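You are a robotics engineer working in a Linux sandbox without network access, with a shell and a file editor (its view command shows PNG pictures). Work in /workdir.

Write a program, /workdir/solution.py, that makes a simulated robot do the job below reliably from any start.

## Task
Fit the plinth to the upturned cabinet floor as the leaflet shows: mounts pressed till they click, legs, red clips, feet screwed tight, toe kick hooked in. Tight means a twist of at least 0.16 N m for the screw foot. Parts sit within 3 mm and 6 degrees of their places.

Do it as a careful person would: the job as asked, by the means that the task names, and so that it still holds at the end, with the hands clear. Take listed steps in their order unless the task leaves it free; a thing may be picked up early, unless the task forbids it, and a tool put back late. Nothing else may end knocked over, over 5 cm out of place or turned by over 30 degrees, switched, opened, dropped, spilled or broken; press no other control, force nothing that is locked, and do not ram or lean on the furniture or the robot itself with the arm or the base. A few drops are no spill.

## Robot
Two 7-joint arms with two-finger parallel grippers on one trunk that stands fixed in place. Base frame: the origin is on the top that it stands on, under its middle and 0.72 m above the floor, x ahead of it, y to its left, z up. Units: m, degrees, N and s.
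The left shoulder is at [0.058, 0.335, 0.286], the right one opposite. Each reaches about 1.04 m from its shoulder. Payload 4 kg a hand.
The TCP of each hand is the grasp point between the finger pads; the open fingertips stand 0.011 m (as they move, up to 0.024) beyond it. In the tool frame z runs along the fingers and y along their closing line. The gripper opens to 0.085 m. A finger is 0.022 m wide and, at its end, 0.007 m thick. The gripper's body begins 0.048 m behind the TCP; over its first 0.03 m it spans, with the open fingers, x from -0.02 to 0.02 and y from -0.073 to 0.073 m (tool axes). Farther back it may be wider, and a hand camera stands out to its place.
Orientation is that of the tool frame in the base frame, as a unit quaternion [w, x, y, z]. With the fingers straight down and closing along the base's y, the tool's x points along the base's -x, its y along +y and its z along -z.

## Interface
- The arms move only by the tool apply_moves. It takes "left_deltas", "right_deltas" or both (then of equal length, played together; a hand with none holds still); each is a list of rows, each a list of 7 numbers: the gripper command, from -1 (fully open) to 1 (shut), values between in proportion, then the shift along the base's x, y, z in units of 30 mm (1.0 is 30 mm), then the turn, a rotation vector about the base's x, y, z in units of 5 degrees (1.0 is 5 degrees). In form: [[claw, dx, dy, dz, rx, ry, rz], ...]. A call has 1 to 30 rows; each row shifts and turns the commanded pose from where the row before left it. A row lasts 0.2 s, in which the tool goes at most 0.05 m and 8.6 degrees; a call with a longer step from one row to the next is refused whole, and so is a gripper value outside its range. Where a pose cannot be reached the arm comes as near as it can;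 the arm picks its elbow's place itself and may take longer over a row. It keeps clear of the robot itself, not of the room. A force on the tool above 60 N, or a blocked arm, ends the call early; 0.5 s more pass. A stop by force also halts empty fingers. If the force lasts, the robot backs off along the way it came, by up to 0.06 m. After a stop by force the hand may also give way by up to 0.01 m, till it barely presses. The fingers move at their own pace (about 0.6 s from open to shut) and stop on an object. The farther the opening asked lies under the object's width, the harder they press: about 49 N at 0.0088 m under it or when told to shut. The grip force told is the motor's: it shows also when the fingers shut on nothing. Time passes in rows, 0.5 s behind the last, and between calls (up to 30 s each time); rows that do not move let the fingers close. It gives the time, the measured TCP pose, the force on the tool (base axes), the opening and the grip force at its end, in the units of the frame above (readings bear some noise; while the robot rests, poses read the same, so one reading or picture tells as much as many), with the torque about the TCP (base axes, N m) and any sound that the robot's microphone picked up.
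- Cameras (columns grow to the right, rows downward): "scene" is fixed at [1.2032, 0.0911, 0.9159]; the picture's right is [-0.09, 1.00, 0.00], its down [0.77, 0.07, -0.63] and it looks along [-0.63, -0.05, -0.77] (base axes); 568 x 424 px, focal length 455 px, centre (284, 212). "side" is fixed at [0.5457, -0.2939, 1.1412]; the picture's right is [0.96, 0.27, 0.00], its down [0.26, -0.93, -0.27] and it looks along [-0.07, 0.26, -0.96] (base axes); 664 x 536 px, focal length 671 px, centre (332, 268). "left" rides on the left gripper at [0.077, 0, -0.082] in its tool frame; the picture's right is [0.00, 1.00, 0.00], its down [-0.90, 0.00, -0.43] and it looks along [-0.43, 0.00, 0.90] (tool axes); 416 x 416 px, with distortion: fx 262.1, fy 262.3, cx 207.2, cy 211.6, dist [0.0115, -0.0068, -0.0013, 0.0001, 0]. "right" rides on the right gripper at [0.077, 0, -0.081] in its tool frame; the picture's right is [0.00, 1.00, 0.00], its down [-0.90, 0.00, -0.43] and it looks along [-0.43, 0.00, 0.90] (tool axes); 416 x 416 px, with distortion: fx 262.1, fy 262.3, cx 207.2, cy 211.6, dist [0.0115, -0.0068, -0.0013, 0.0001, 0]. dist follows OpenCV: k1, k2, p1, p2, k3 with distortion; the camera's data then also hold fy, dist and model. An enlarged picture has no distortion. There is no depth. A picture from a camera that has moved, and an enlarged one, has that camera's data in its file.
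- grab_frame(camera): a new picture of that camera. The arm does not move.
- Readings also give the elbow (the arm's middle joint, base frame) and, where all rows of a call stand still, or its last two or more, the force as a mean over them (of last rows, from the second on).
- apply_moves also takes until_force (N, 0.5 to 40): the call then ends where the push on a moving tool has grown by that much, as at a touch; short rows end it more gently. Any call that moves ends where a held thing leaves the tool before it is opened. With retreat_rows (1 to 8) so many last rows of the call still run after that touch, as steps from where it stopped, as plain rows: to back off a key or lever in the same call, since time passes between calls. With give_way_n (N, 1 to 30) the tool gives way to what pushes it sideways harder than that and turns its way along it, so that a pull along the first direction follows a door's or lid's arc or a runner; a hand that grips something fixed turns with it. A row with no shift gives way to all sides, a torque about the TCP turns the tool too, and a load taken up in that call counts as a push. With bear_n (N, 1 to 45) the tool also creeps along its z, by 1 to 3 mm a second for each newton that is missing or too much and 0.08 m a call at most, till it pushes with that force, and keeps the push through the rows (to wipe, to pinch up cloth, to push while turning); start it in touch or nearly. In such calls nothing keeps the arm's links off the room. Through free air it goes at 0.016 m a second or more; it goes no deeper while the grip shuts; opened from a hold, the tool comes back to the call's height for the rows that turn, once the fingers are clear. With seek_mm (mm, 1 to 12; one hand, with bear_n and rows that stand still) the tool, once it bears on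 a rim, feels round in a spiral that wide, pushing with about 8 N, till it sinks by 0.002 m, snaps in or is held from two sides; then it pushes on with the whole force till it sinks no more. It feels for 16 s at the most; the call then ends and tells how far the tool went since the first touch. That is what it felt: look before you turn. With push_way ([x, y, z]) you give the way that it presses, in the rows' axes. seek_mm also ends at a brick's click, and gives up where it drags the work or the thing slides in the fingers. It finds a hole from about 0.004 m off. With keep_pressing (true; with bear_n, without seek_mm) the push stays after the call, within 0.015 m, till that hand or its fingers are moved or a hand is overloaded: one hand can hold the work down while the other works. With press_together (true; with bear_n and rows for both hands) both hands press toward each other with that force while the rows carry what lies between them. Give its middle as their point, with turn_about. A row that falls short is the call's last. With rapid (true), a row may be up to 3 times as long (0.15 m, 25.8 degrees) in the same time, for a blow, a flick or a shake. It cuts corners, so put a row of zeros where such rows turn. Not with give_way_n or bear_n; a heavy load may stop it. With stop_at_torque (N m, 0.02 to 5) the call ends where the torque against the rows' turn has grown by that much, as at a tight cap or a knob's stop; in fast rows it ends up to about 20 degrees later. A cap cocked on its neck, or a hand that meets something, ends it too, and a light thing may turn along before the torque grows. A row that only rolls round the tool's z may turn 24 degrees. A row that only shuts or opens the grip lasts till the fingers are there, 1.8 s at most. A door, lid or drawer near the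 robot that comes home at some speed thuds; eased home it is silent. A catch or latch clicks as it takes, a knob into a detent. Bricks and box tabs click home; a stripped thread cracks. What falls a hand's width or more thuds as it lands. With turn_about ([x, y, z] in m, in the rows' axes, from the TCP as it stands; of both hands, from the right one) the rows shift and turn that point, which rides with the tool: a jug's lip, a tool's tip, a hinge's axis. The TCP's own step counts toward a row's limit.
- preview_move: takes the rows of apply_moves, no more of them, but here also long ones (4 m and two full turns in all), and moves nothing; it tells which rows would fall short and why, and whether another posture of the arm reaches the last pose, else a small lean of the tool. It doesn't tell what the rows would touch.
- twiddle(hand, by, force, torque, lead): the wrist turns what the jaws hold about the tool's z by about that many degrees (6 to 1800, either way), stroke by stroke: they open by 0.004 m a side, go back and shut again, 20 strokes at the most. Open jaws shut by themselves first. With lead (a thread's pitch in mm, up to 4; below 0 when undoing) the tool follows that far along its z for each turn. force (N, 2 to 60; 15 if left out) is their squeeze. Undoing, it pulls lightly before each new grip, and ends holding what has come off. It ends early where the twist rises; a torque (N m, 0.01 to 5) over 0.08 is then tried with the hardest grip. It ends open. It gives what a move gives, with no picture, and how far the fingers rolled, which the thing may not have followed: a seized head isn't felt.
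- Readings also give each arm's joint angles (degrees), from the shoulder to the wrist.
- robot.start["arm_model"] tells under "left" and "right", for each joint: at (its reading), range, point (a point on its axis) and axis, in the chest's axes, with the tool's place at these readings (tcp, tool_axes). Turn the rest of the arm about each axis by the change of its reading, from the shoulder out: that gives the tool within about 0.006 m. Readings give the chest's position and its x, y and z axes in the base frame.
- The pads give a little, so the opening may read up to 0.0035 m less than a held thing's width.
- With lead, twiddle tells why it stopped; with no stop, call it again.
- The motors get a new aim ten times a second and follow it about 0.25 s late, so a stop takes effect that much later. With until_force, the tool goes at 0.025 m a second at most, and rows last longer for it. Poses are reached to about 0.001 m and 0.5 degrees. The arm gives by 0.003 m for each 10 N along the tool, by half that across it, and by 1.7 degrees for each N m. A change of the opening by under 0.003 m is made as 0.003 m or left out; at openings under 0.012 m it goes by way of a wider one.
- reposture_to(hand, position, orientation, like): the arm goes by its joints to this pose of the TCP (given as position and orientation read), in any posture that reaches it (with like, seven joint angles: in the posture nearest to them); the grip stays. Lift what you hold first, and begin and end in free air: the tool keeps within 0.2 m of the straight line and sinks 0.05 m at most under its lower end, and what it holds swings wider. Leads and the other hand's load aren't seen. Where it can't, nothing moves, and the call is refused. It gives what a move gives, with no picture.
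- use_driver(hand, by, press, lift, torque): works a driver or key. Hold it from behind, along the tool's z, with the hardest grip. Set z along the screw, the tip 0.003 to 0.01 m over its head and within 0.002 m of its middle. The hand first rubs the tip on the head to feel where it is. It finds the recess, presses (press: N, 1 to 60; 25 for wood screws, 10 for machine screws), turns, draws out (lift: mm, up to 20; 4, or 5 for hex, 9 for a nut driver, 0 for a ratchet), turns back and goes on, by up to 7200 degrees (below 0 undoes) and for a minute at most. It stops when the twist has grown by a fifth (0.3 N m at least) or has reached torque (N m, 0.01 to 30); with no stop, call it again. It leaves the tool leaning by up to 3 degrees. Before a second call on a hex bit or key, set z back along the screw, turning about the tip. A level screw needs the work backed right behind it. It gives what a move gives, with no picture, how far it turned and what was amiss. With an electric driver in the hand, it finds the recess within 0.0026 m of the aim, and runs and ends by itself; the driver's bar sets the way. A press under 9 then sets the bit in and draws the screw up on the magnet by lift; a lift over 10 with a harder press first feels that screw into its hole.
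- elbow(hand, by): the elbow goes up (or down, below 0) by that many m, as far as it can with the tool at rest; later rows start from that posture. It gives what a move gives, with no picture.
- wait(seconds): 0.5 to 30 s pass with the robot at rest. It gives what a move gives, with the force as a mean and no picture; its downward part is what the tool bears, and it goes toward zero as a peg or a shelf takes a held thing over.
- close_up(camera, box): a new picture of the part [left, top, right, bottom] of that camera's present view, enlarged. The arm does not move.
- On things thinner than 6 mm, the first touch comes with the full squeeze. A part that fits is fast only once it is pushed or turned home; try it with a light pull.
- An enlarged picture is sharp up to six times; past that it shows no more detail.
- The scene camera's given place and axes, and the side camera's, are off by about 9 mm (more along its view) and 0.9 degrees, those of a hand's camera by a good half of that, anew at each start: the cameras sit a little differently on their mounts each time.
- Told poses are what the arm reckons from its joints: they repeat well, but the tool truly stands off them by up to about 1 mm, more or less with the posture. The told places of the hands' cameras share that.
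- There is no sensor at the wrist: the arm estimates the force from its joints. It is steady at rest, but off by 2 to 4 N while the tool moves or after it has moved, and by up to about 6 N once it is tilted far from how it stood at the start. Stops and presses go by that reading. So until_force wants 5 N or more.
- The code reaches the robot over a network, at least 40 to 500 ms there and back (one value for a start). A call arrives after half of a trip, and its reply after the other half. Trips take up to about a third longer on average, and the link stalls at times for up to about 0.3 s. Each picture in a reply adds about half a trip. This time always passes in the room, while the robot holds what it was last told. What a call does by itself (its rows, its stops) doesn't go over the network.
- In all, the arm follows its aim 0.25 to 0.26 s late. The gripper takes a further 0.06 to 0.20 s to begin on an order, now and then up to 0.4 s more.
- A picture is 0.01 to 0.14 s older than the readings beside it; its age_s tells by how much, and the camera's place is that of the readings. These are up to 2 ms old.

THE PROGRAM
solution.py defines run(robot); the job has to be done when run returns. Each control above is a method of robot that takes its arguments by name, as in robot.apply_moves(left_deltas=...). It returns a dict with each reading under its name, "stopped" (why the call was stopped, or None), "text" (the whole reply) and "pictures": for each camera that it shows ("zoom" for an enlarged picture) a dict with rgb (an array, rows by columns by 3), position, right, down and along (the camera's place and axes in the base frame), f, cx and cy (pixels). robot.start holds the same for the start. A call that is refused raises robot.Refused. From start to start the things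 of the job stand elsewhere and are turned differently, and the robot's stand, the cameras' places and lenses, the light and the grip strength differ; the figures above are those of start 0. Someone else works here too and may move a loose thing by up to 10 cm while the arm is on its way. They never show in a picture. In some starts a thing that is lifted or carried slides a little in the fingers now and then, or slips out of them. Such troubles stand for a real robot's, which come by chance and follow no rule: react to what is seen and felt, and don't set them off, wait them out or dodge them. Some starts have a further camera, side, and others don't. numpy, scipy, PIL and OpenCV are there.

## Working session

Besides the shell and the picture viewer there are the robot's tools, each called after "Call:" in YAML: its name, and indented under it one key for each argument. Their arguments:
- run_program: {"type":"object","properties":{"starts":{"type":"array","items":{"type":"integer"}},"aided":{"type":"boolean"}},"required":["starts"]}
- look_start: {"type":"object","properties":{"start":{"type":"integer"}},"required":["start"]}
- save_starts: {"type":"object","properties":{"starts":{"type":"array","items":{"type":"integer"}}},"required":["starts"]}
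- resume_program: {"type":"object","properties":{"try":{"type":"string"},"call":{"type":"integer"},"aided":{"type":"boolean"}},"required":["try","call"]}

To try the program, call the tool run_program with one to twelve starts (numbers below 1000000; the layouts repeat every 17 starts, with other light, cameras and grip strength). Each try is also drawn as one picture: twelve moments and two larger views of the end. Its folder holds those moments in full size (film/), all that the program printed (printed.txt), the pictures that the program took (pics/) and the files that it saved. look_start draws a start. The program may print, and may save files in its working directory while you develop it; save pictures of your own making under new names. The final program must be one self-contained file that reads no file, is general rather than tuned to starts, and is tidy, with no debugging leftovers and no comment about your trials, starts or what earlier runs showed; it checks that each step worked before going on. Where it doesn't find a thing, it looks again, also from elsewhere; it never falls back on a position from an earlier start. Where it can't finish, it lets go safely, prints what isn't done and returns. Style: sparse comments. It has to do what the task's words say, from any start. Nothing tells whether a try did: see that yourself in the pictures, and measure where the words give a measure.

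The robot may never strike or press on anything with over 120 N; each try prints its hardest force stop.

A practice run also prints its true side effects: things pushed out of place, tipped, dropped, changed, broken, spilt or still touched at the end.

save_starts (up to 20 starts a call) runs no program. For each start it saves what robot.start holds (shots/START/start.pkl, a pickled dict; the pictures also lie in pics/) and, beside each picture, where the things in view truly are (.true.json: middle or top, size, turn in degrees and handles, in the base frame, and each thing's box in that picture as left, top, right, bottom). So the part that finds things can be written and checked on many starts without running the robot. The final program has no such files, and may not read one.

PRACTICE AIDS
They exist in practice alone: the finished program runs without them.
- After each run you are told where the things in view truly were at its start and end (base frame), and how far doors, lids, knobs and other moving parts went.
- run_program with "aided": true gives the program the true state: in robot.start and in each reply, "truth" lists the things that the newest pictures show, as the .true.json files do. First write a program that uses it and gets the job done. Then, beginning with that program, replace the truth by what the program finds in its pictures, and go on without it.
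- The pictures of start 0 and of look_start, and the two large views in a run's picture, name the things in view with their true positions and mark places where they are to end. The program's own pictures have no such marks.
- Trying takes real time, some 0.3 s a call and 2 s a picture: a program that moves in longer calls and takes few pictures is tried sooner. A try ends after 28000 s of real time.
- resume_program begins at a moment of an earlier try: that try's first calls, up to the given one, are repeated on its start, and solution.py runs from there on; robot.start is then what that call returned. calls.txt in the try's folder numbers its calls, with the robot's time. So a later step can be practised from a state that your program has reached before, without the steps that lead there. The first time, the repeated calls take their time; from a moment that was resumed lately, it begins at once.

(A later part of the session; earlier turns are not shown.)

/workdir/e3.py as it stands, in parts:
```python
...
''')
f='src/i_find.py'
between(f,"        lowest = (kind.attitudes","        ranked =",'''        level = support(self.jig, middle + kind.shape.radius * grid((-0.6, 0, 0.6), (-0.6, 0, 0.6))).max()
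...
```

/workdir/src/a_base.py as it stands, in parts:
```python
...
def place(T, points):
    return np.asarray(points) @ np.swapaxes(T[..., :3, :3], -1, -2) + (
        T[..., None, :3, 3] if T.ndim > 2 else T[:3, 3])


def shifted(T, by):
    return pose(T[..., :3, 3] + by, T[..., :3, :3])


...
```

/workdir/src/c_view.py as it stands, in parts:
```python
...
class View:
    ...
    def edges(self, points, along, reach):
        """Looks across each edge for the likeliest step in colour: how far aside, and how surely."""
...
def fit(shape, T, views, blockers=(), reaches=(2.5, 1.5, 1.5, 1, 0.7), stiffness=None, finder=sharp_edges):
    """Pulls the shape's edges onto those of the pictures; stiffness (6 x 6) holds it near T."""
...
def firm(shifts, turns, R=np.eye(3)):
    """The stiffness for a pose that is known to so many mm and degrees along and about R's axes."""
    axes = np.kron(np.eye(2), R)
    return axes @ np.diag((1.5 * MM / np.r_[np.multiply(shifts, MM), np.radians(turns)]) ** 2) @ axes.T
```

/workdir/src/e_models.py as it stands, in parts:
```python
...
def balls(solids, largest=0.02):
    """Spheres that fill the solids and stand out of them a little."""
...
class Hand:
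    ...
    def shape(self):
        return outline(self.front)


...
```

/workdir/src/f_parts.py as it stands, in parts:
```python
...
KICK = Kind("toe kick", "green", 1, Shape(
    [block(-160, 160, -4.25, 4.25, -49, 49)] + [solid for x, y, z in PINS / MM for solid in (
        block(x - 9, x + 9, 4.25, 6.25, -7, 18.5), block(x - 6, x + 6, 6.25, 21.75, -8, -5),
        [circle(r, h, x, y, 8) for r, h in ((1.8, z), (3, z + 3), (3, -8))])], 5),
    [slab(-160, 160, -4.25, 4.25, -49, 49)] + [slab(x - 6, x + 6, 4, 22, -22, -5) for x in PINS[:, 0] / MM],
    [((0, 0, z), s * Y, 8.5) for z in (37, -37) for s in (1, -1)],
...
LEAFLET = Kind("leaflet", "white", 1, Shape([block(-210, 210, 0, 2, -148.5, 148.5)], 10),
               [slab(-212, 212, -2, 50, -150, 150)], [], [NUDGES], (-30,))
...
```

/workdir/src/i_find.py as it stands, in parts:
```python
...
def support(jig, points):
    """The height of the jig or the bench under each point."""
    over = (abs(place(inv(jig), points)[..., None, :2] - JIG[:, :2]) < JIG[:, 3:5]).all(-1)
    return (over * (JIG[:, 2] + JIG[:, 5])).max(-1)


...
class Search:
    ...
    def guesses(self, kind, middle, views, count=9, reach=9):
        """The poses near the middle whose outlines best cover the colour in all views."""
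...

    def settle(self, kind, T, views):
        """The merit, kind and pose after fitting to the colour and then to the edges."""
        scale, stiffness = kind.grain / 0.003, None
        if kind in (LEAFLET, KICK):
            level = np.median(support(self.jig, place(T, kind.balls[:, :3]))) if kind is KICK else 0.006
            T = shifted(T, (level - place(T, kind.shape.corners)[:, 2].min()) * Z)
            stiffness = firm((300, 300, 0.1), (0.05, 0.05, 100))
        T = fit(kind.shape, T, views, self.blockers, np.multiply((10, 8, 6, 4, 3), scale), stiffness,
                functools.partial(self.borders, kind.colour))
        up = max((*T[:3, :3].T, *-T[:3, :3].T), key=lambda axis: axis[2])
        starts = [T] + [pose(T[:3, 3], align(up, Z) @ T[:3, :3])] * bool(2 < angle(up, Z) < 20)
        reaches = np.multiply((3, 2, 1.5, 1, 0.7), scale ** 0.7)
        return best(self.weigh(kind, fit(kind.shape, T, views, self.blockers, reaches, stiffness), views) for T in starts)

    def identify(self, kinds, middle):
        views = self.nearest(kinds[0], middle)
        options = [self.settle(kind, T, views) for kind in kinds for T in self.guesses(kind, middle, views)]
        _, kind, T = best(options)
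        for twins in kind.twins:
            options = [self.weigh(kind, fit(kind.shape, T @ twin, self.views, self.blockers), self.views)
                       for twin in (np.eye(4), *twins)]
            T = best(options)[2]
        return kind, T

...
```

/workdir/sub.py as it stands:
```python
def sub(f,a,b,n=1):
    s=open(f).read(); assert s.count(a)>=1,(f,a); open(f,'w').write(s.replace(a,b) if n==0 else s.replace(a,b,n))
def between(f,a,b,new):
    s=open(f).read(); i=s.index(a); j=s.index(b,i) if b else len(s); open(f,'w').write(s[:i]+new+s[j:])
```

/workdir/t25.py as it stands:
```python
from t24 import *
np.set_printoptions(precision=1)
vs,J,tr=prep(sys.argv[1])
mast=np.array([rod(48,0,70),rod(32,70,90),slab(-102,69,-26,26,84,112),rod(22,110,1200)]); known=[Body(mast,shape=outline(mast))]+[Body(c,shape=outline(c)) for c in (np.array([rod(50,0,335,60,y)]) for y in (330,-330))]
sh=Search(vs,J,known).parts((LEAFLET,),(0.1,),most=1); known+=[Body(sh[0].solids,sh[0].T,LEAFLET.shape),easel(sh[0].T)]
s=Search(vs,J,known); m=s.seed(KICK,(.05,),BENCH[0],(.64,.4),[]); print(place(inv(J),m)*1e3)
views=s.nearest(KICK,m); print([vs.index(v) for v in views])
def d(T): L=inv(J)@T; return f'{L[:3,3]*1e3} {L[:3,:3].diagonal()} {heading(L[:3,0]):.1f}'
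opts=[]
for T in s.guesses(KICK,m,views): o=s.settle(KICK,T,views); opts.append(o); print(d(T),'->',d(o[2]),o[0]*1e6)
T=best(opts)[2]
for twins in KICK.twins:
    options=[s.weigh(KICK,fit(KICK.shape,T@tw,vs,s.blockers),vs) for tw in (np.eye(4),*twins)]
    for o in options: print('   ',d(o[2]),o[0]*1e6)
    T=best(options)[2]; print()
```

```bash
cd /workdir; python3 - <<'EOF'
from sub import *
f='src/i_find.py'
between(f,'    def settle(self','        up = max(','''    def settle(self, kind, T, views):
        """The merit, kind and pose after fitting to the colour and then to the edges."""
        scale, wide = kind.grain / 0.003, kind in (LEAFLET, KICK)
        stiffness = firm((300, 300, 0.1), (0.05, 0.05, 100)) if wide else None
        for reaches in ((10, 8, 6), (4, 3)):
            if wide:
                level = np.median(support(self.jig, place(T, kind.balls[:, :3]))) if kind is KICK else 0.006
                T = shifted(T, (level - place(T, kind.shape.corners)[:, 2].min()) * Z)
            T = fit(kind.shape, T, views, self.blockers, np.multiply(reaches, scale), stiffness,
                    functools.partial(self.borders, kind.colour))
''')
sub(f,'''        options = [self.settle(kind, T, views) for kind in kinds for T in self.guesses(kind, middle, views)]
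''','''        options = [self.settle(kind, T, self.views if kind is KICK else views)
                   for kind in kinds for T in self.guesses(kind, middle, views)]
''')
sub('t25.py','o=s.settle(KICK,T,views)','o=s.settle(KICK,T,vs)')
EOF
time python3 t25.py 017_start49 2>&1 | grep -v Warn | head -12; cat t7.py; cat t6.py 2>/dev/null | head -30
```

```text
[ 16. 155.  64.]
[2, 7, 5, 12, 15]
[  1.2 155.   64. ] [1. 1. 1.] -1.0 -> [ -0.1 155.2  61.5] [1. 1. 1.] -0.1 164474.01685687277
[ -6.2 192.   43.1] [ 1. -0. -0.] -1.0 -> [ -2.9 196.3  23.9] [ 1. -0. -0.] -0.4 23156.120750940343
[  1.2 155.   64. ] [ 1. -1. -1.] -1.0 -> [ -0.  155.5  61. ] [ 1. -1. -1.] -0.1 137032.84886614775
[  1.2 155.   64. ] [-1. -1.  1.] 179.0 -> [  0.  155.6  61.5] [-1. -1.  1.] 180.0 137481.64349311605
[  1.2 155.   64. ] [-1.  1. -1.] 179.0 -> [ -0.3 155.1  61.1] [-1.  1. -1.] 179.8 155651.37626708442
[ -6.2 192.   43.1] [-1.  0. -0.] 179.0 -> [ -2.9 196.3  23.9] [-1. -0.  0.] 179.6 23928.7791612469
[ -6.2 192.   43.1] [1. 0. 0.] -1.0 -> [ -9.5 165.2  21.5] [ 1. -0. -0.] -1.0 -34060.61228063652
[ -6.2 192.   43.1] [-1. -0.  0.] 179.0 -> [ -9.4 165.2  21.5] [-1. -0.  0.] 179.0 -30034.94347179841
[-21.  221.6  43.1] [-0.9  0.9 -1. ] 151.0 -> [ -3.5 184.5  49. ] [-1.  1. -1.] 167.0 42089.093860114706
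    [  0.1 155.1  63. ] [1. 1. 1.] -0.0 180212.63026087164
from dev import *
KN={'leg mount':MOUNT,'square plinth leg':LEG,'toe kick clip':CLIP,'screw foot':FOOT,'toe kick':KICK,'plinth leaflet':LEAFLET}
CEN={CLIP:(0,-.0105,0),KICK:(0,.0087,0),LEAFLET:turn(X,30)@(0,.022,0)}
def fixed():
    mast=np.array([rod(48,0,60),rod(85,60,110),rod(25,110,1200)])
    return [Body(mast,shape=outline(mast))]+[Body(c,shape=outline(c)) for c in (np.array([rod(50,0,335,60,y)]) for y in(330,-330))]
def report(s,S,found,tr,J,verbose):
    left=[t for t in tr if t['name'] in KN]; out=[]
    for p in found:
        c=place(p.T,CEN.get(p.kind,(0,0,0))); cand=[t for t in left if KN[t['name']] is p.kind]
        t=min(cand,key=lambda t:np.linalg.norm(c-t['centre']),default=None)
        o=next(o for m,o in S.trace if o and o[0][5] is p.T)
        rival=next((x for x in o[1:] if x[4] is not p.kind or p.kind.apart(x[5],p.T)[1]>10),None)
        q=f"{p.kind.name} {(place(inv(J),c)*1e3).round()} col {o[0][1]:.2f} out {o[0][2]:.2f} w {o[0][3]:.1f} rival {rival[0]/o[0][0] if rival else 0:.2f}"
        if t is None or np.linalg.norm(c-t['centre'])>.02: out.append('EXTRA '+q); continue
        left.remove(t); e=np.linalg.norm(c-t['centre'])*1e3; dt=angle(p.T[:3,2],Z)-t['tilt']-(30 if p.kind is LEAFLET else 0)
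        dy=0 if p.kind.round or t['tilt']>45 else (heading(p.T[:3,0])-t['yaw']+180/len(p.kind.turns))%(360/len(p.kind.turns))-180/len(p.kind.turns)
        if verbose or e>(2.5 if p.kind is not LEAFLET else 8) or abs(dt)>3 or abs(dy)>3 or o[0][1]<(.3 if p.kind is LEAFLET else .5) or o[0][2]<.5: out.append(f"{q} err {e:.1f} tilt {t['tilt']} {dt:.1f} yaw {dy:.1f}")
    out+=[f"MISSED {t['name']} {(place(inv(J),t['centre'])*1e3).round()} {t['tilt']}" for t in left]
    for m,o in S.trace:
        if not any(o and o[0][5] is p.T for p in found): out.append(f"spent {(place(inv(J),m)*1e3).round()} "+(f"{o[0][4].name} {np.round(o[0][1:4],2)}" if o else ''))
    for x in out[:5]: print('  ',x)
if __name__=='__main__':
  for s in [int(a) for a in sys.argv[2:]] or ALL:
    vs,tr,J=survey(s); balance(vs,J); t0=time.time()
    S=Search(vs,J,fixed()); S.trace=[]; found=[]
    for kinds,hs,most in (((LEAFLET,),(.1,),1),((KICK,),(.05,),1),((MOUNT,FOOT),(.016,),14),((CLIP,),(.008,),4),((LEG,),(.013,.04),6)):
        found+=S.parts(kinds,hs,most=most)
        if found and found[-1].kind is LEAFLET is kinds[0]: S.add(easel(found[-1].T))
    print(s,len(found),round(time.time()-t0)); report(s,S,found,tr,J,sys.argv[1]=='v'); sys.stdout.flush()
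from dev import *
COL=dict(black=(0,0,255),grey=(0,255,255),red=(255,0,0),green=(0,255,0),orange=(255,0,255))
def paint(rgb,board):
    m=colour_maps(rgb,board); im=rgb.mean(2,keepdims=True)*.6*np.ones(3)
    for k,c in COL.items(): im=im*(1-m[k][...,None])+m[k][...,None]*c
    return im.astype(np.uint8)
if __name__=='__main__':
  items=[]
  for s,ks in ((1,(0,1,6)),(9,(2,7)),(12,(3,8)),(50,(1,))):
    vs,tr,J=survey(s); balance(vs,J)
    for k in ks: items.append((f'{s}/{k}',paint(vs[k].rgb,vs[k].camera.board)))
  sheet(items,'v/a.png',4,480)
real	0m16.512s
user	0m25.834s
sys	0m0.356s
```

```bash
cd /workdir && wc -l src/* && cat cat.sh && cat tail.py && cat opt.txt
```

```text
    77 src/a_base.py
    86 src/b_shape.py
   149 src/c_view.py
    73 src/d_chain.py
   123 src/e_models.py
   102 src/f_parts.py
   404 src/g_arm.py
   105 src/h_floor.py
   249 src/i_find.py
   221 src/j_plan.py
   139 src/k_scout.py
   364 src/l_job.py
  2092 total
#!/bin/bash
# usage: cat.sh [tail files]: builds solution.py from src/ plus the given files
python3 - "$@" <<'PY'
import glob,sys
parts=[open(f).read().strip('\n') for f in sorted(glob.glob('/workdir/src/*.py'))+sys.argv[1:]]
open('/workdir/solution.py','w').write('\n\n\n'.join(parts)+'\n')
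PY
import resource,pickle,time,os,traceback,builtins
LOGF=open('log.txt','w'); CALLF=open('mycalls.txt','w')
np.set_printoptions(precision=1,suppress=True,linewidth=200)
T0=time.time(); STATE={'t':0,'truth':{},'n':0,'off':0}
def log(*a):
    for f in (LOGF,CALLF): builtins.print(f"[{STATE['t']:.0f}s #{STATE['rig'].calls if 'rig' in STATE else 0}]",*a,file=f,flush=True)
def print(*a): log('PRINT',*a); builtins.print(f"{STATE['t']:.0f}",*a)
KINDS={k.name:k for k in (MOUNT,LEG,CLIP,FOOT,KICK,LEAFLET)}
KN={'leg mount':MOUNT,'square plinth leg':LEG,'toe kick clip':CLIP,'screw foot':FOOT,'toe kick':KICK,'plinth leaflet':LEAFLET}
CEN={CLIP:(0,-.0105,0),KICK:(0,.0087,0),LEAFLET:turn(X,30)@(0,.022,0)}
def versus(kind,T):
    c=place(T,CEN.get(kind,(0,0,0))); ts=[t for t in STATE['truth'].values() if KN.get(t['name']) is kind]
    if not ts: return ''
    t=min(ts,key=lambda t:np.linalg.norm(c-t['centre'])); n=360/len(kind.turns)
    return f"err {(c-t['centre'])*1e3} tilt {angle(T[:3,2],Z):.1f}/{t['tilt']} yaw {0 if kind.round else (heading(T[:3,0])-t['yaw']+n/2)%n-n/2:.1f}"
def injig(T): return (place(inv(STATE['rig'].jig),T[:3,3])*1e3).round(1) if STATE['rig'].jig is not None else T[:3,3]*1e3
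_call=Rig.call
def call(self,name,**k):
    STATE['rig']=self
    try: r=_call(self,name,**k)
    except Trouble as e: log('REFUSED',name,e); raise
    STATE['t']=r.get('time_s',STATE['t'])
    if r.get('truth'): STATE['truth']=dict(enumerate(r['truth']))
    extra={a:v for a,v in r.items() if a.startswith('the ') or a=='heard'}
    side=k.get('hand') or ('left' if 'left_deltas' in k else 'right' if 'right_deltas' in k else None)
    txt=f"{name} {side or ''} "+str({a:v for a,v in k.items() if a in ('until_force','seek_mm','by','camera')})
    if side:
        arm=self.arms[side=='right']; txt+=f" p {injig(arm.T)} F {arm.force} w {arm.width*1e3:.1f} q {arm.q.round()}"
    builtins.print(f"[{STATE['t']:.0f}s #{self.calls}]   ",txt,r.get('stopped') or '',extra or '',file=CALLF,flush=True)
    if name=='twiddle': log('twiddle',r['text'][-420:].replace('\n',' | ')) if OPT.get('tw') else 0
    if any('leant' in a or 'heard' in a and v!='snap' for a,v in extra.items()) or r.get('stopped') and not any(w in r['stopped'] for w in ('as much as was asked','torque asked')): log('NOTE',name,side,r.get('stopped'),extra)
    return r
Rig.call=call
def snap(view,items,tag,crop=None):
    im=np.ascontiguousarray(np.clip(255*(view.rgb/255)**0.6,0,255).astype(np.uint8))
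    for (shape,T),col in zip(items,[(0,255,0),(255,0,255)]+[(255,255,0)]*30):
        for p in view.project(in_sight(shape,T,view)[0]): cv2.circle(im,(int(p[0]*16),int(p[1]*16)),12,col,-1,cv2.LINE_AA,4)
    cv2.imwrite(f"f{STATE['rig'].calls:04d}_{tag}.jpg",im[...,::-1],[cv2.IMWRITE_JPEG_QUALITY,88])
def keep(views,tag,**more):
    pickle.dump(dict(views=[dict(pic={**v.pic,'rgb':cv2.imencode('.png',v.pic['rgb'])[1]},cam=v.camera.name,told=v.camera.told,mount=v.camera.mount,board=getattr(v.camera,'board',None),tool=v.tool,hands=v.state[0],q=v.state[1]) for v in views],truth=list(STATE['truth'].values()),jig=STATE['rig'].jig,**more),open(f"p{STATE['rig'].calls:04d}_{tag}.pkl",'wb'))
_view=Camera.view
def view(self,picture):
    v=_view(self,picture); v.pic={a:picture[a] for a in ('rgb','f','cx','cy')}; v.state=[(a.width,a.T) for a in self.rig.arms],[a.q for a in self.rig.arms]; return v
Camera.view=view
_follow=Search.follow
def follow(self,kind,T,stiffness):
    got=[]; judge=self.judge; self.judge=lambda k,P,v:(got.append((judge(k,P,v),P)),got[-1][0])[1]
    r=_follow(self,kind,T,stiffness); del self.judge; j,P=max(got,key=lambda g:g[0][0]); P=kind.nearest(P,T)
    who=traceback.extract_stack(limit=3)[1].name
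    if who!='update' or r[0] is None:
        log(f"  {who} {kind.name} {'ok' if r[0] is not None else 'NONE'} col {j[1]:.2f} out {j[2]:.2f} w {j[3]:.1f} moved {(P[:3,3]-T[:3,3])*1e3} {rotvec(P[:3,:3]@T[:3,:3].T)}",versus(kind,P))
    if who!='update' and (who!='inspect' or r[0] is not None or STATE.get('lastbad')!=STATE['rig'].calls):
        if r[0] is None: STATE['lastbad']=STATE['rig'].calls
        STATE['n']+=1
        for i,v in enumerate(self.views): snap(v,[(kind.shape,P)],f"{STATE['n']}{who}{i}")
        keep(self.views,f"{STATE['n']}{who}",kind=kind.name,T=T,stiffness=stiffness,found=P,known=[(b.kind.name,b.T) for b in self.known if isinstance(b,Part)])
    return r
Search.follow=follow
_update=Scout.update
def update(self,views,doubts=()):
    before=list(self.rig.parts); t=time.process_time(); keep(views,'update',known=[(b.kind.name,b.T,b.seated) for b in before]); _update(self,views,doubts)
    log(f"update cpu {time.process_time()-t:.0f} missing {self.missing()} gone",[p.kind.name for p in before if p not in self.rig.parts],'new',[(p.kind.name,injig(p.T).round().astype(int).tolist(),round(angle(p.T[:3,2],Z))) for p in self.rig.parts if p not in before])
Scout.update=update
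def traced(cls,name,tell):
    f=getattr(cls,name)
    def g(self,*a,**k):
        log(name,tell(self,*a)); return f(self,*a,**k)
    setattr(cls,name,g)
traced(Job,'seize',lambda s,arm,part,tool,grasp,width:f"{arm.side} {part.kind.name} at {injig(part.T)} tilt {tilt(tool):.0f} grasp tilt {tilt(grasp):.0f} width {width*1e3:.0f}")
traced(Job,'insert',lambda s,arm,seat,goal:f"{arm.side} {seat.kind.name} at {injig(seat.T)} tilt {tilt(arm.T):.0f}")
for n in ('hand_over','set_down','lose','let_go'): traced(Job,n,lambda s,arm,*a:arm.side)
traced(Job,'tighten',lambda s,seat:injig(seat.T)); traced(Job,'audit',lambda s:''); traced(Job,'clearing',lambda s,t:''); traced(Scout,'rescan',lambda s,m,*a:injig(pose(m)))
_slide=Arm.slide
def slide(self,T,pace=0.04,**o):
    r=_slide(self,T,pace,**o)
    if o.get('until_force') in (8,9) and self.load: log('  contact',f"{(self.T[2,3]-T[2,3])*1e3-8:.1f}",'' if r else 'NO STOP',(self.T[:2,3]-T[:2,3])*1e3)
    return r
Arm.slide=slide
_press=Job.press
def press(self,arm,free):
    top=[0]; _r=arm.read
    def read(reply): _r(reply); top[0]=max(top[0],arm.force[2]-free[2])
    arm.read=read
    try: r=_press(self,arm,free)
    finally: del arm.read
    log('  press',r,f"{top[0]:.0f} N"); return r
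Job.press=press
_aim=Job.aim
def aim(self,arm,seat,goal,helped):
    r=_aim(self,arm,seat,goal,helped); log('  aim',(r[:3,3]-goal[:3,3])*1e3,rotvec(r[:3,:3]@goal[:3,:3].T)); return r
Job.aim=aim
def save(job):
    rig=job.rig; idx=lambda p:None if p is None else rig.parts.index(p)
    cams=rig.fixed+[a.camera for a in rig.arms]
    pickle.dump(dict(start=STATE['start'],calls=rig.calls,jig=rig.jig,cams={c.name:(c.mount,c.board) for c in cams},
        fixtures=[(b.solids,b.T,b.shape is not None) for b in rig.fixtures],parts=[(p.kind.name,p.T,p.seated) for p in rig.parts],
        seats=[(idx(s.part),s.done) for s in job.seats],arms=[(a.claw,idx(a.load),a.grip,a.held) for a in rig.arms]),open(f'c{rig.calls:04d}.pkl','wb'))
_step=Job.step
def step(self):
    if all(x.load is None or x.load in self.rig.parts for x in self.rig.arms) and not self.doubts:
        STATE['rig'].call('wait',seconds=.5); save(self); log('==',f"real {time.time()-T0:.0f} cpu {time.process_time():.0f} rss {resource.getrusage(0).ru_maxrss//1024}")
        w=[s for s in self.seats if not s.done]
        if OPT.get('until') and w and w[0].kind.name==OPT['until']: raise Stuck('dev stop')
    return _step(self)
Job.step=step
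OPT=eval(open('/workdir/opt.txt').read()) if os.path.exists('/workdir/opt.txt') else {}
if os.path.exists('/workdir/data/grasps.pkl'):
    for n,g in pickle.load(open('/workdir/data/grasps.pkl','rb')).items(): KINDS[n].__dict__['grasps']=g
_init=Job.__init__; _work=Job.work
def init(self,robot):
    self.resumed=None
    if robot.start.get('time_s',0)>0:
        t=robot.start['time_s']; C=self.resumed=pickle.load(open(OPT['resume'],'rb'))
        class Proxy:
            start=C['start']
            def __getattr__(s,n): return getattr(robot,n)
        _init(self,Proxy()); rig=self.rig; STATE['start']=C['start']; rig.jig=C['jig']; rig.calls=C['calls']
        rig.fixed=[c for c in rig.fixed if c.name in C['cams']]
        for c in rig.fixed+[a.camera for a in rig.arms]: c.mount,c.board=C['cams'][c.name]
        rig.fixtures=[Body(s,T,(LEAFLET.shape if len(s)==1 else outline(s)) if sh else None) for s,T,sh in C['fixtures']]
        for n,T,seated in C['parts']: rig.parts.append(Part(KINDS[n],T)); rig.parts[-1].seated=seated
        self.seats=layout(rig.jig)
        for s,(i,done) in zip(self.seats,C['seats']): s.part,s.done=None if i is None else rig.parts[i],done
        for a,(claw,i,grip,held) in zip(rig.arms,C['arms']): a.claw,a.load,a.grip,a.held=claw,None if i is None else rig.parts[i],grip,held; a.read(robot.start); a.aim=a.T
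    else:
        STATE['start']={k:v for k,v in robot.start.items() if k!='truth'}; STATE['start']['pictures']={n:{**p,'rgb':np.broadcast_to(np.uint8(0),p['rgb'].shape[:2]+(0,))} for n,p in robot.start['pictures'].items()}
        _init(self,robot)
    STATE['rig']=self.rig
def work(self):
    try:
        if OPT.get('exp'): exec(open(OPT['exp']).read(),{**globals(),'job':self})
        else: self.assemble() if self.resumed else _work(self)
    except (Trouble,Stuck): raise
    except Exception: log(traceback.format_exc()); raise
    finally: log('END',f"real {time.time()-T0:.0f} cpu {time.process_time():.0f} done",sum(s.done for s in self.seats))
Job.__init__,Job.work=init,work
{'exp':'/workdir/x1.py'}
```

```bash
cd /workdir && cat src/a_base.py src/b_shape.py src/c_view.py src/d_chain.py
```

```text
"""Fits the plinth to the cabinet floor: mounts, legs, clips, feet and toe kick."""
import contextlib
import functools
import heapq
import itertools

import cv2
import numpy as np
from scipy.optimize import least_squares
from scipy.spatial.transform import Rotation

MM = 0.001
X, Y, Z = np.eye(3)


class Trouble(Exception):
    """A step did not work; the caller may try it another way."""


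class Stuck(Exception):
    """The job cannot be finished."""


# ---------------------------------------------------------------- geometry

def unit(v):
    return v / np.maximum(np.linalg.norm(v, axis=-1, keepdims=True), 1e-12)


def turn(axis, degrees):
    return Rotation.from_rotvec(np.multiply.outer(degrees, axis), degrees=True).as_matrix()


def rotvec(R):
    return Rotation.from_matrix(R).as_rotvec(degrees=True)


def angle(a, b):
    return np.degrees(np.arccos(np.clip(np.sum(unit(a) * unit(b), -1), -1, 1)))


def align(a, b):
    """The least turn that takes direction a to direction b."""
    axis = np.cross(a, b)
    if np.linalg.norm(axis) < 1e-9:
        axis = np.cross(a, X if abs(a[0]) < 0.9 else Y)
    return turn(unit(axis), angle(a, b))


def pose(p=(0, 0, 0), R=np.eye(3)):
    p, R = np.asarray(p, float), np.asarray(R, float)
    T = np.zeros(np.broadcast_shapes(p.shape[:-1], R.shape[:-2]) + (4, 4))
    T[..., :3, :3], T[..., :3, 3], T[..., 3, 3] = R, p, 1
    return T


def inv(T):
    return np.linalg.inv(T)


def place(T, points):
    return np.asarray(points) @ np.swapaxes(T[..., :3, :3], -1, -2) + (
        T[..., None, :3, 3] if T.ndim > 2 else T[:3, 3])


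def shifted(T, by):
    return pose(T[..., :3, 3] + by, T[..., :3, :3])


def heading(v):
    return np.degrees(np.arctan2(v[..., 1], v[..., 0]))


def wrap(degrees):
    return (degrees + 180) % 360 - 180


# ---------------------------------------------------------------- shapes (mm)

def rect(hx, hy, z, x=0.0, y=0.0):
    return [(x + a * hx, y + b * hy, z) for a, b in ((1, 1), (-1, 1), (-1, -1), (1, -1))]


def circle(r, z, x=0.0, y=0.0, n=12):
    return [(x + r * np.cos(a), y + r * np.sin(a), z) for a in np.arange(n) * 2 * np.pi / n]


def block(x0, x1, y0, y1, z0, z1):
    return [rect((x1 - x0) / 2, (y1 - y0) / 2, z, (x0 + x1) / 2, (y0 + y1) / 2) for z in (z0, z1)]


class Shape:
    """Solids lofted through rings, as faces and as points along their edges."""

    def __init__(self, lofts, spacing=2.5, seam=None):
        quads, edges = [], []
        for rings in lofts:
            rings = np.array(rings, float) * MM
            n = rings.shape[1]
            if not np.allclose(rings[0], rings[-1]):
                ends = np.repeat(rings[[0, -1]].mean(1, keepdims=True), n, 1)
                rings = np.concatenate([ends[:1], rings, ends[1:]])
            a, b = rings[:-1], rings[1:]
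            q = np.stack([a, np.roll(a, -1, 1), np.roll(b, -1, 1), b], 2)
            normal = self.facing(q)
            quads += list(q.reshape(-1, 4, 3))
            for k, j in itertools.product(range(len(q)), range(n)):
                edges.append((q[k, j, 0], q[k, j, 1], normal[k - 1, j], normal[k, j], False))
                edges.append((q[k, j, 0], q[k, j, 3], normal[k, j - 1], normal[k, j], n > 4))
        self.quads, self.spacing = np.array(quads), spacing * MM
        self.normals = self.facing(self.quads)
        self.corners = np.unique(self.quads.reshape(-1, 3).round(6), axis=0)
        self.radius = np.linalg.norm(self.corners, axis=1).max()
        rows = []
        for a, b, n1, n2, smooth in edges:
            length = np.linalg.norm(b - a)
            if length > 0.9 * MM and angle(n1, n2) > 2:
                count = max(1, round(length / MM / spacing))
                rows += [(*(a + (b - a) * (i + 0.5) / count), *((b - a) / length), *n1, *n2, smooth)
                         for i in range(count)]
        rows = np.array(rows)
        if seam:
            rows = rows[~seam(*(rows[:, :3] / MM).T)]
        self.points, self.along, self.n1, self.n2 = np.split(rows[:, :12], 4, 1)
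        self.smooth = rows[:, 12] > 0

    def skin(self):
        """Points spread over the faces, each with its share of the face as a vector."""
        points, areas = [], []
        for a, b, c, d in self.quads:
            spans = max(np.linalg.norm(b - a), np.linalg.norm(c - d)), np.linalg.norm(d - a)
            s, t = (v.reshape(-1, 1) for v in np.meshgrid(*[
                (np.arange(n) + 0.5) / n for n in np.ceil(np.array(spans) / self.spacing + 1e-6)]))
            points.append((1 - t) * (a + s * (b - a)) + t * (d + s * (c - d)))
            areas.append(np.cross((1 - t) * (b - a) + t * (c - d), (1 - s) * (d - a) + s * (c - b)) / len(s))
        return np.concatenate(points), np.concatenate(areas)

    @staticmethod
    def facing(q):
        return unit(np.cross(q[..., 2, :] - q[..., 0, :], q[..., 3, :] - q[..., 1, :]))

    def covers(self, eye, points, behind=0.3 * MM):
        """Which points this shape hides from the eye (all in its own frame)."""
        q = self.quads - eye
        reach = np.einsum("fi,fi->f", q[:, 0], self.normals)
        front = reach < 0
        q, rays = q[front], (points - eye).T
        inside = (np.cross(q, np.roll(q, -1, 1)) @ rays <= 1e-13).all(1)
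        return (inside & (self.normals[front] @ rays < reach[front, None] - behind)).any(0)

    def visible(self, eye):
        """Indices of the edge points seen from the eye, and the way out for those on the outline."""
        rays = eye - self.points
        f1, f2 = (np.einsum("ni,ni->n", rays, n) > 0 for n in (self.n1, self.n2))
        seen = np.flatnonzero((f1 != f2) | (f1 & f2 & ~self.smooth))
        seen = seen[~self.covers(eye, self.points[seen])]
        out = unit(np.cross(self.along[seen], rays[seen]))
        out *= np.sign(np.einsum("ni,ni->n", out, self.n1[seen] + self.n2[seen]))[:, None]
        outline = (f1 != f2)[seen] & ~self.covers(eye, self.points[seen] + 0.8 * MM * out, -1.0)
        return seen, out * outline[:, None]


# ---------------------------------------------------------------- pictures

def hidden_from(eye, points, blockers):
    hidden = np.zeros(len(points), bool)
    rays = unit(points - eye)
    for shape, T in blockers:
        way = T[:3, 3] - eye
        if len(rays) and (rays @ way).max() ** 2 > way @ way - shape.radius ** 2:
            hidden |= shape.covers(-way @ T[:3, :3], (points - T[:3, 3]) @ T[:3, :3], -0.002)
    return hidden


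def colour_maps(rgb, board):
    """For each colour, how surely (0 to 255) each pixel has it, going by how the jig's board looks."""
    r, g, b = np.moveaxis(np.log(rgb + np.float32(4)) - board, -1, 0)
    light, warm, purple = (r + g + b) / 3, r - b, r - 2 * g + b

    def ramp(value, width):
        return np.clip(0.5 + value / width, 0, 1)

    plain = (ramp(0.18 - abs(purple - 0.16) + 0.4 * np.maximum(-0.9 - light, 0), 0.1)
             * ramp(np.interp(light, (-1.8, -1.05, 0.3), (0.3, -0.14, -0.39)) - warm, 0.1))
    dark = np.interp(warm, (-0.56, -0.45, -0.3, 0), (-0.35, -0.8, -1, -1.2)) - light
    maps = {"black": plain * ramp(dark + 0.08, 0.2), "grey": plain * ramp(0.12 - dark, 0.2),
            "white": plain * ramp(light + 0.2, 0.2), "red": ramp(purple - 0.35, 0.15) * ramp(warm, 0.2),
            "green": ramp(-0.03 - purple, 0.08) * ramp(-0.2 - warm, 0.1),
            "orange": ramp(warm - 0.45, 0.1) * ramp(0.42 - purple, 0.1)}
    return {name: (255 * share).astype(np.uint8) for name, share in maps.items()}


class View:
    """One picture with the camera's pose (x right, y down, z along)."""

    def __init__(self, picture, camera, tool):
        self.rgb = cv2.GaussianBlur(picture["rgb"], (0, 0), 0.7)
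        self.f = float(picture["f"])
        self.centre = np.array([picture["cx"], picture["cy"]]) - 0.5
        self.size = np.array(self.rgb.shape[1::-1])
        self.camera, self.tool = camera, tool
        self.T = tool @ camera.mount
        self.hands, self.links = [], np.zeros((0, 4))

    @property
    def eye(self):
        return self.T[:3, 3]

    def project(self, points):
        q = (points - self.eye) @ self.T[:3, :3]
        return self.f * q[..., :2] / np.maximum(q[..., 2:], 1e-3) + self.centre

    def depth(self, points):
        return (points - self.eye) @ self.T[:3, 2]

    def rays(self, pixels):
        q = (np.asarray(pixels) - self.centre) / self.f
        return np.concatenate([q, np.ones_like(q[..., :1])], -1) @ self.T[:3, :3].T

    def on_plane(self, pixels, z):
        rays = self.rays(pixels)
        return self.eye + rays * (z - self.eye[2]) / np.minimum(rays[..., 2:], -1e-3)

    def sample(self, pixels, image=None):
        grid = pixels.reshape(len(pixels), -1, 2).astype(np.float32)
        image = self.rgb if image is None else image
        found = cv2.remap(image, grid, None, cv2.INTER_LINEAR, borderMode=cv2.BORDER_REPLICATE)
        return found.reshape(pixels.shape[:-1] + image.shape[2:]).astype(np.float32)

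    def frames(self, points):
        uv = self.project(points)
        return ((uv > 3) & (uv < self.size - 4)).all(-1) & (self.depth(points) > 0.02)

    def shows(self, points, blockers=()):
        return self.frames(points) & ~hidden_from(self.eye, points, [*self.hands, *blockers])

    def paint(self, image, shape, T, value):
        """Fills the shape's outline."""
        quads = place(T, shape.quads.reshape(-1, 3)).reshape(-1, 4, 3)
        for quad in quads[self.depth(quads).min(1) > 0.004]:
            corners = np.clip(self.project(quad), -3e4, 3e4)
            cv2.fillConvexPoly(image, (corners * 16).astype(np.int32), value, shift=4)

    def colours(self):
        strips = [colour_maps(rgb, self.camera.board) for rgb in np.array_split(self.rgb, 8)]
        return {name: np.vstack([strip[name] for strip in strips]) for name in strips[0]}

    def edges(self, points, along, reach):
        """Looks across each edge for the likeliest step in colour: how far aside, and how surely."""
        uv = self.project(points)
        tangent = unit(self.project(points + 1e-4 * along) - uv)
        normal = tangent[:, ::-1] * (1, -1)
        span = max(reach * self.f / np.median(self.depth(points)), 1.5)
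        step = max(1.0, span / 12)
        offsets = np.arange(-np.ceil(span / step) - 2, np.ceil(span / step) + 3) * step
        grid = (uv[:, None, None] + offsets[:, None, None] * normal[:, None, None]
                + np.array([-3, -1.5, 0, 1.5, 3])[:, None] * tangent[:, None, None])
        strip = self.sample(grid).mean(2)
        jump = np.linalg.norm(strip[:, 2:] - strip[:, :-2], axis=2)
        level = np.linalg.norm(strip[:, 2:] + strip[:, :-2], axis=2) / 2
        contrast = (jump / (level + 25))[:, 1:-1]
        left, mid, right = jump[:, :-2], jump[:, 1:-1], jump[:, 2:]
        where = offsets[2:-2] + step * np.clip(0.5 * (left - right) / np.minimum(
            left - 2 * mid + right, -1e-6), -0.5, 0.5)
        merit = (np.tanh(contrast / 0.15) * np.exp(-0.7 * (where / span) ** 2)
                 * ((mid >= left) & (mid > right)))
        best = np.arange(len(uv)), merit.argmax(1)
        hit = uv + where[best][:, None] * normal
        planes = unit(np.cross(self.rays(hit), self.rays(hit + tangent)))
        misfit = np.einsum("ni,ni->n", planes, points - self.eye)
        return planes, misfit, np.tanh(contrast[best] / 0.1) ** 2 * (merit[best] > 0)


def in_sight(shape, T, view, blockers=()):
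    """The visible edge points, their directions, and the way out for those on the outline."""
    seen, out = shape.visible(place(inv(T), view.eye))
    points = place(T, shape.points[seen])
    ok = view.shows(points, blockers)
    return points[ok], shape.along[seen[ok]] @ T[:3, :3].T, out[ok] @ T[:3, :3].T


def sharp_edges(view, points, along, out, reach):
    planes, misfit, weight = view.edges(points, along, reach)
    return planes, misfit, weight * np.where(out.any(1), 1, 0.5) / (1 + (2.5 * misfit / reach) ** 2)


def fit(shape, T, views, blockers=(), reaches=(2.5, 1.5, 1.5, 1, 0.7), stiffness=None, finder=sharp_edges):
    """Pulls the shape's edges onto those of the pictures; stiffness (6 x 6) holds it near T."""
    moved = np.zeros(6)
    for reach in np.array(reaches) * MM:
        H = np.diag([1e-2] * 3 + [1e-5] * 3)
        g = np.zeros(6)
        for view in views:
            points, along, out = in_sight(shape, T, view, blockers)
            if len(points) > 3:
                planes, misfit, weight = finder(view, points, along, out, reach)
                J = np.hstack([planes, np.cross(points - T[:3, 3], planes)])
                H, g = H + J.T @ (J * weight[:, None]), g + J.T @ (weight * misfit)
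        if stiffness is not None:
            H, g = H + stiffness, g + stiffness @ moved
        step = -np.linalg.solve(H, g)
        moved += step
        T = pose(T[:3, 3] + step[:3], Rotation.from_rotvec(step[3:]).as_matrix() @ T[:3, :3])
    return T


def firm(shifts, turns, R=np.eye(3)):
    """The stiffness for a pose that is known to so many mm and degrees along and about R's axes."""
    axes = np.kron(np.eye(2), R)
    return axes @ np.diag((1.5 * MM / np.r_[np.multiply(shifts, MM), np.radians(turns)]) ** 2) @ axes.T
# ---------------------------------------------------------------- kinematics

UPPER, FORE, HAND = 0.4208, 0.3143, 0.3095
LIMITS = np.array([175, 126, 175, 145, 175, 117, 175])
DOWN = np.diag([-1.0, 1, -1])


def about(axis, degrees):
    """Turns about y (1) or z (2), for arrays of angles."""
    c, s = np.cos(np.radians(degrees)), np.sin(np.radians(degrees))
    i, j = (axis + 1) % 3, (axis + 2) % 3
    R = np.zeros(np.shape(degrees) + (3, 3))
    R[..., axis, axis], R[..., i, i], R[..., j, j], R[..., j, i], R[..., i, j] = 1, c, c, s, -s
    return R


def seen_in(R, v):
    return np.einsum("...ji,...j->...i", R, v)


class Chain:
    """A seven-joint arm whose joints turn about z, y, z, y, z, y, z when it points straight up."""

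    def __init__(self, shoulder):
        self.shoulder = np.asarray(shoulder, float)
        self.out = np.sign(shoulder[1])
        self.signs = np.array([-1, 1, 1, 1, 1, 1, 1] if self.out > 0 else [1, 1, -1, 1, -1, 1, -1])

    def forward(self, q):
        """Elbow, wrist and tool pose."""
        q = np.moveaxis(np.asarray(q, float), -1, 0)
        R = about(2, q[0]) @ about(1, q[1])
        elbow = self.shoulder + R @ (0, 0.0118 * self.out, UPPER)
        R = R @ about(2, q[2]) @ about(1, q[3])
        wrist = elbow + R @ (0, -0.013 * self.out, FORE)
        R = R @ about(2, q[4]) @ about(1, q[5]) @ about(2, q[6] + 180)
        return elbow, wrist, pose(wrist + HAND * R[..., 2], R)

    def backward(self, T, swivel, lean=1, flip=1):
        """Joint angles for tool poses and elbow swivels; NaN where out of reach."""
        goal = T[..., :3, 3] - HAND * T[..., :3, 2] - self.shoulder
        swivel = np.radians(swivel)[..., None]
        error = 0.0
        for _ in range(3):
            v = goal - error
            d = np.linalg.norm(v, axis=-1, keepdims=True)
            u, up = v / d, unit(Z - v * v[..., 2:] / d ** 2)
            along = (UPPER ** 2 - FORE ** 2 + d ** 2) / (2 * d)
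            aside = np.sqrt(np.where(abs(along) < UPPER, UPPER ** 2 - along ** 2, np.nan))
            e = along * u + aside * (np.cos(swivel) * up + np.sin(swivel) * np.cross(up, u))
            q0, q1 = heading(e * np.asarray(lean)[..., None]), lean * angle(e, Z)
            R = about(2, q0) @ about(1, q1)
            fore = seen_in(R, v - e)
            q2, q3 = heading(fore), angle(fore, Z)
            R4 = R @ about(2, q2) @ about(1, q3)
            error = self.out * (0.0118 * R[..., 1] - 0.013 * R4[..., 1])
        W = np.swapaxes(R4, -1, -2) @ T[..., :3, :3]
        side = np.asarray(flip)[..., None]
        return np.stack([q0, q1, q2, q3, heading(W[..., 2] * side), flip * angle(W[..., 2], Z),
                         heading(W[..., 2, :2] * (1, -1) * side)], -1)

    def postures(self, T):
        """Many postures for each tool pose, and the strain of each (inf if impossible)."""
        swivel, lean, flip = np.array(list(itertools.product(range(-75, 76, 15), (1, -1), (1, -1)))).T
        q = self.backward(T[..., None, :, :], swivel, lean, flip)
        return q, self.strain(q) + (swivel / 45) ** 2 + 0.3 * (lean < 0) + 0.5 * (flip < 0)

    @staticmethod
    def strain(q):
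        room = LIMITS - abs(q)
        room[..., 3] = np.minimum(room[..., 3], q[..., 3] - 10)
        cost = (np.maximum(1 - room / 25, 0) ** 2).sum(-1) * 3 + np.maximum(1 - abs(q[..., 5]) / 25, 0)
        return np.where(room.min(-1) > 3, cost, np.inf)
```

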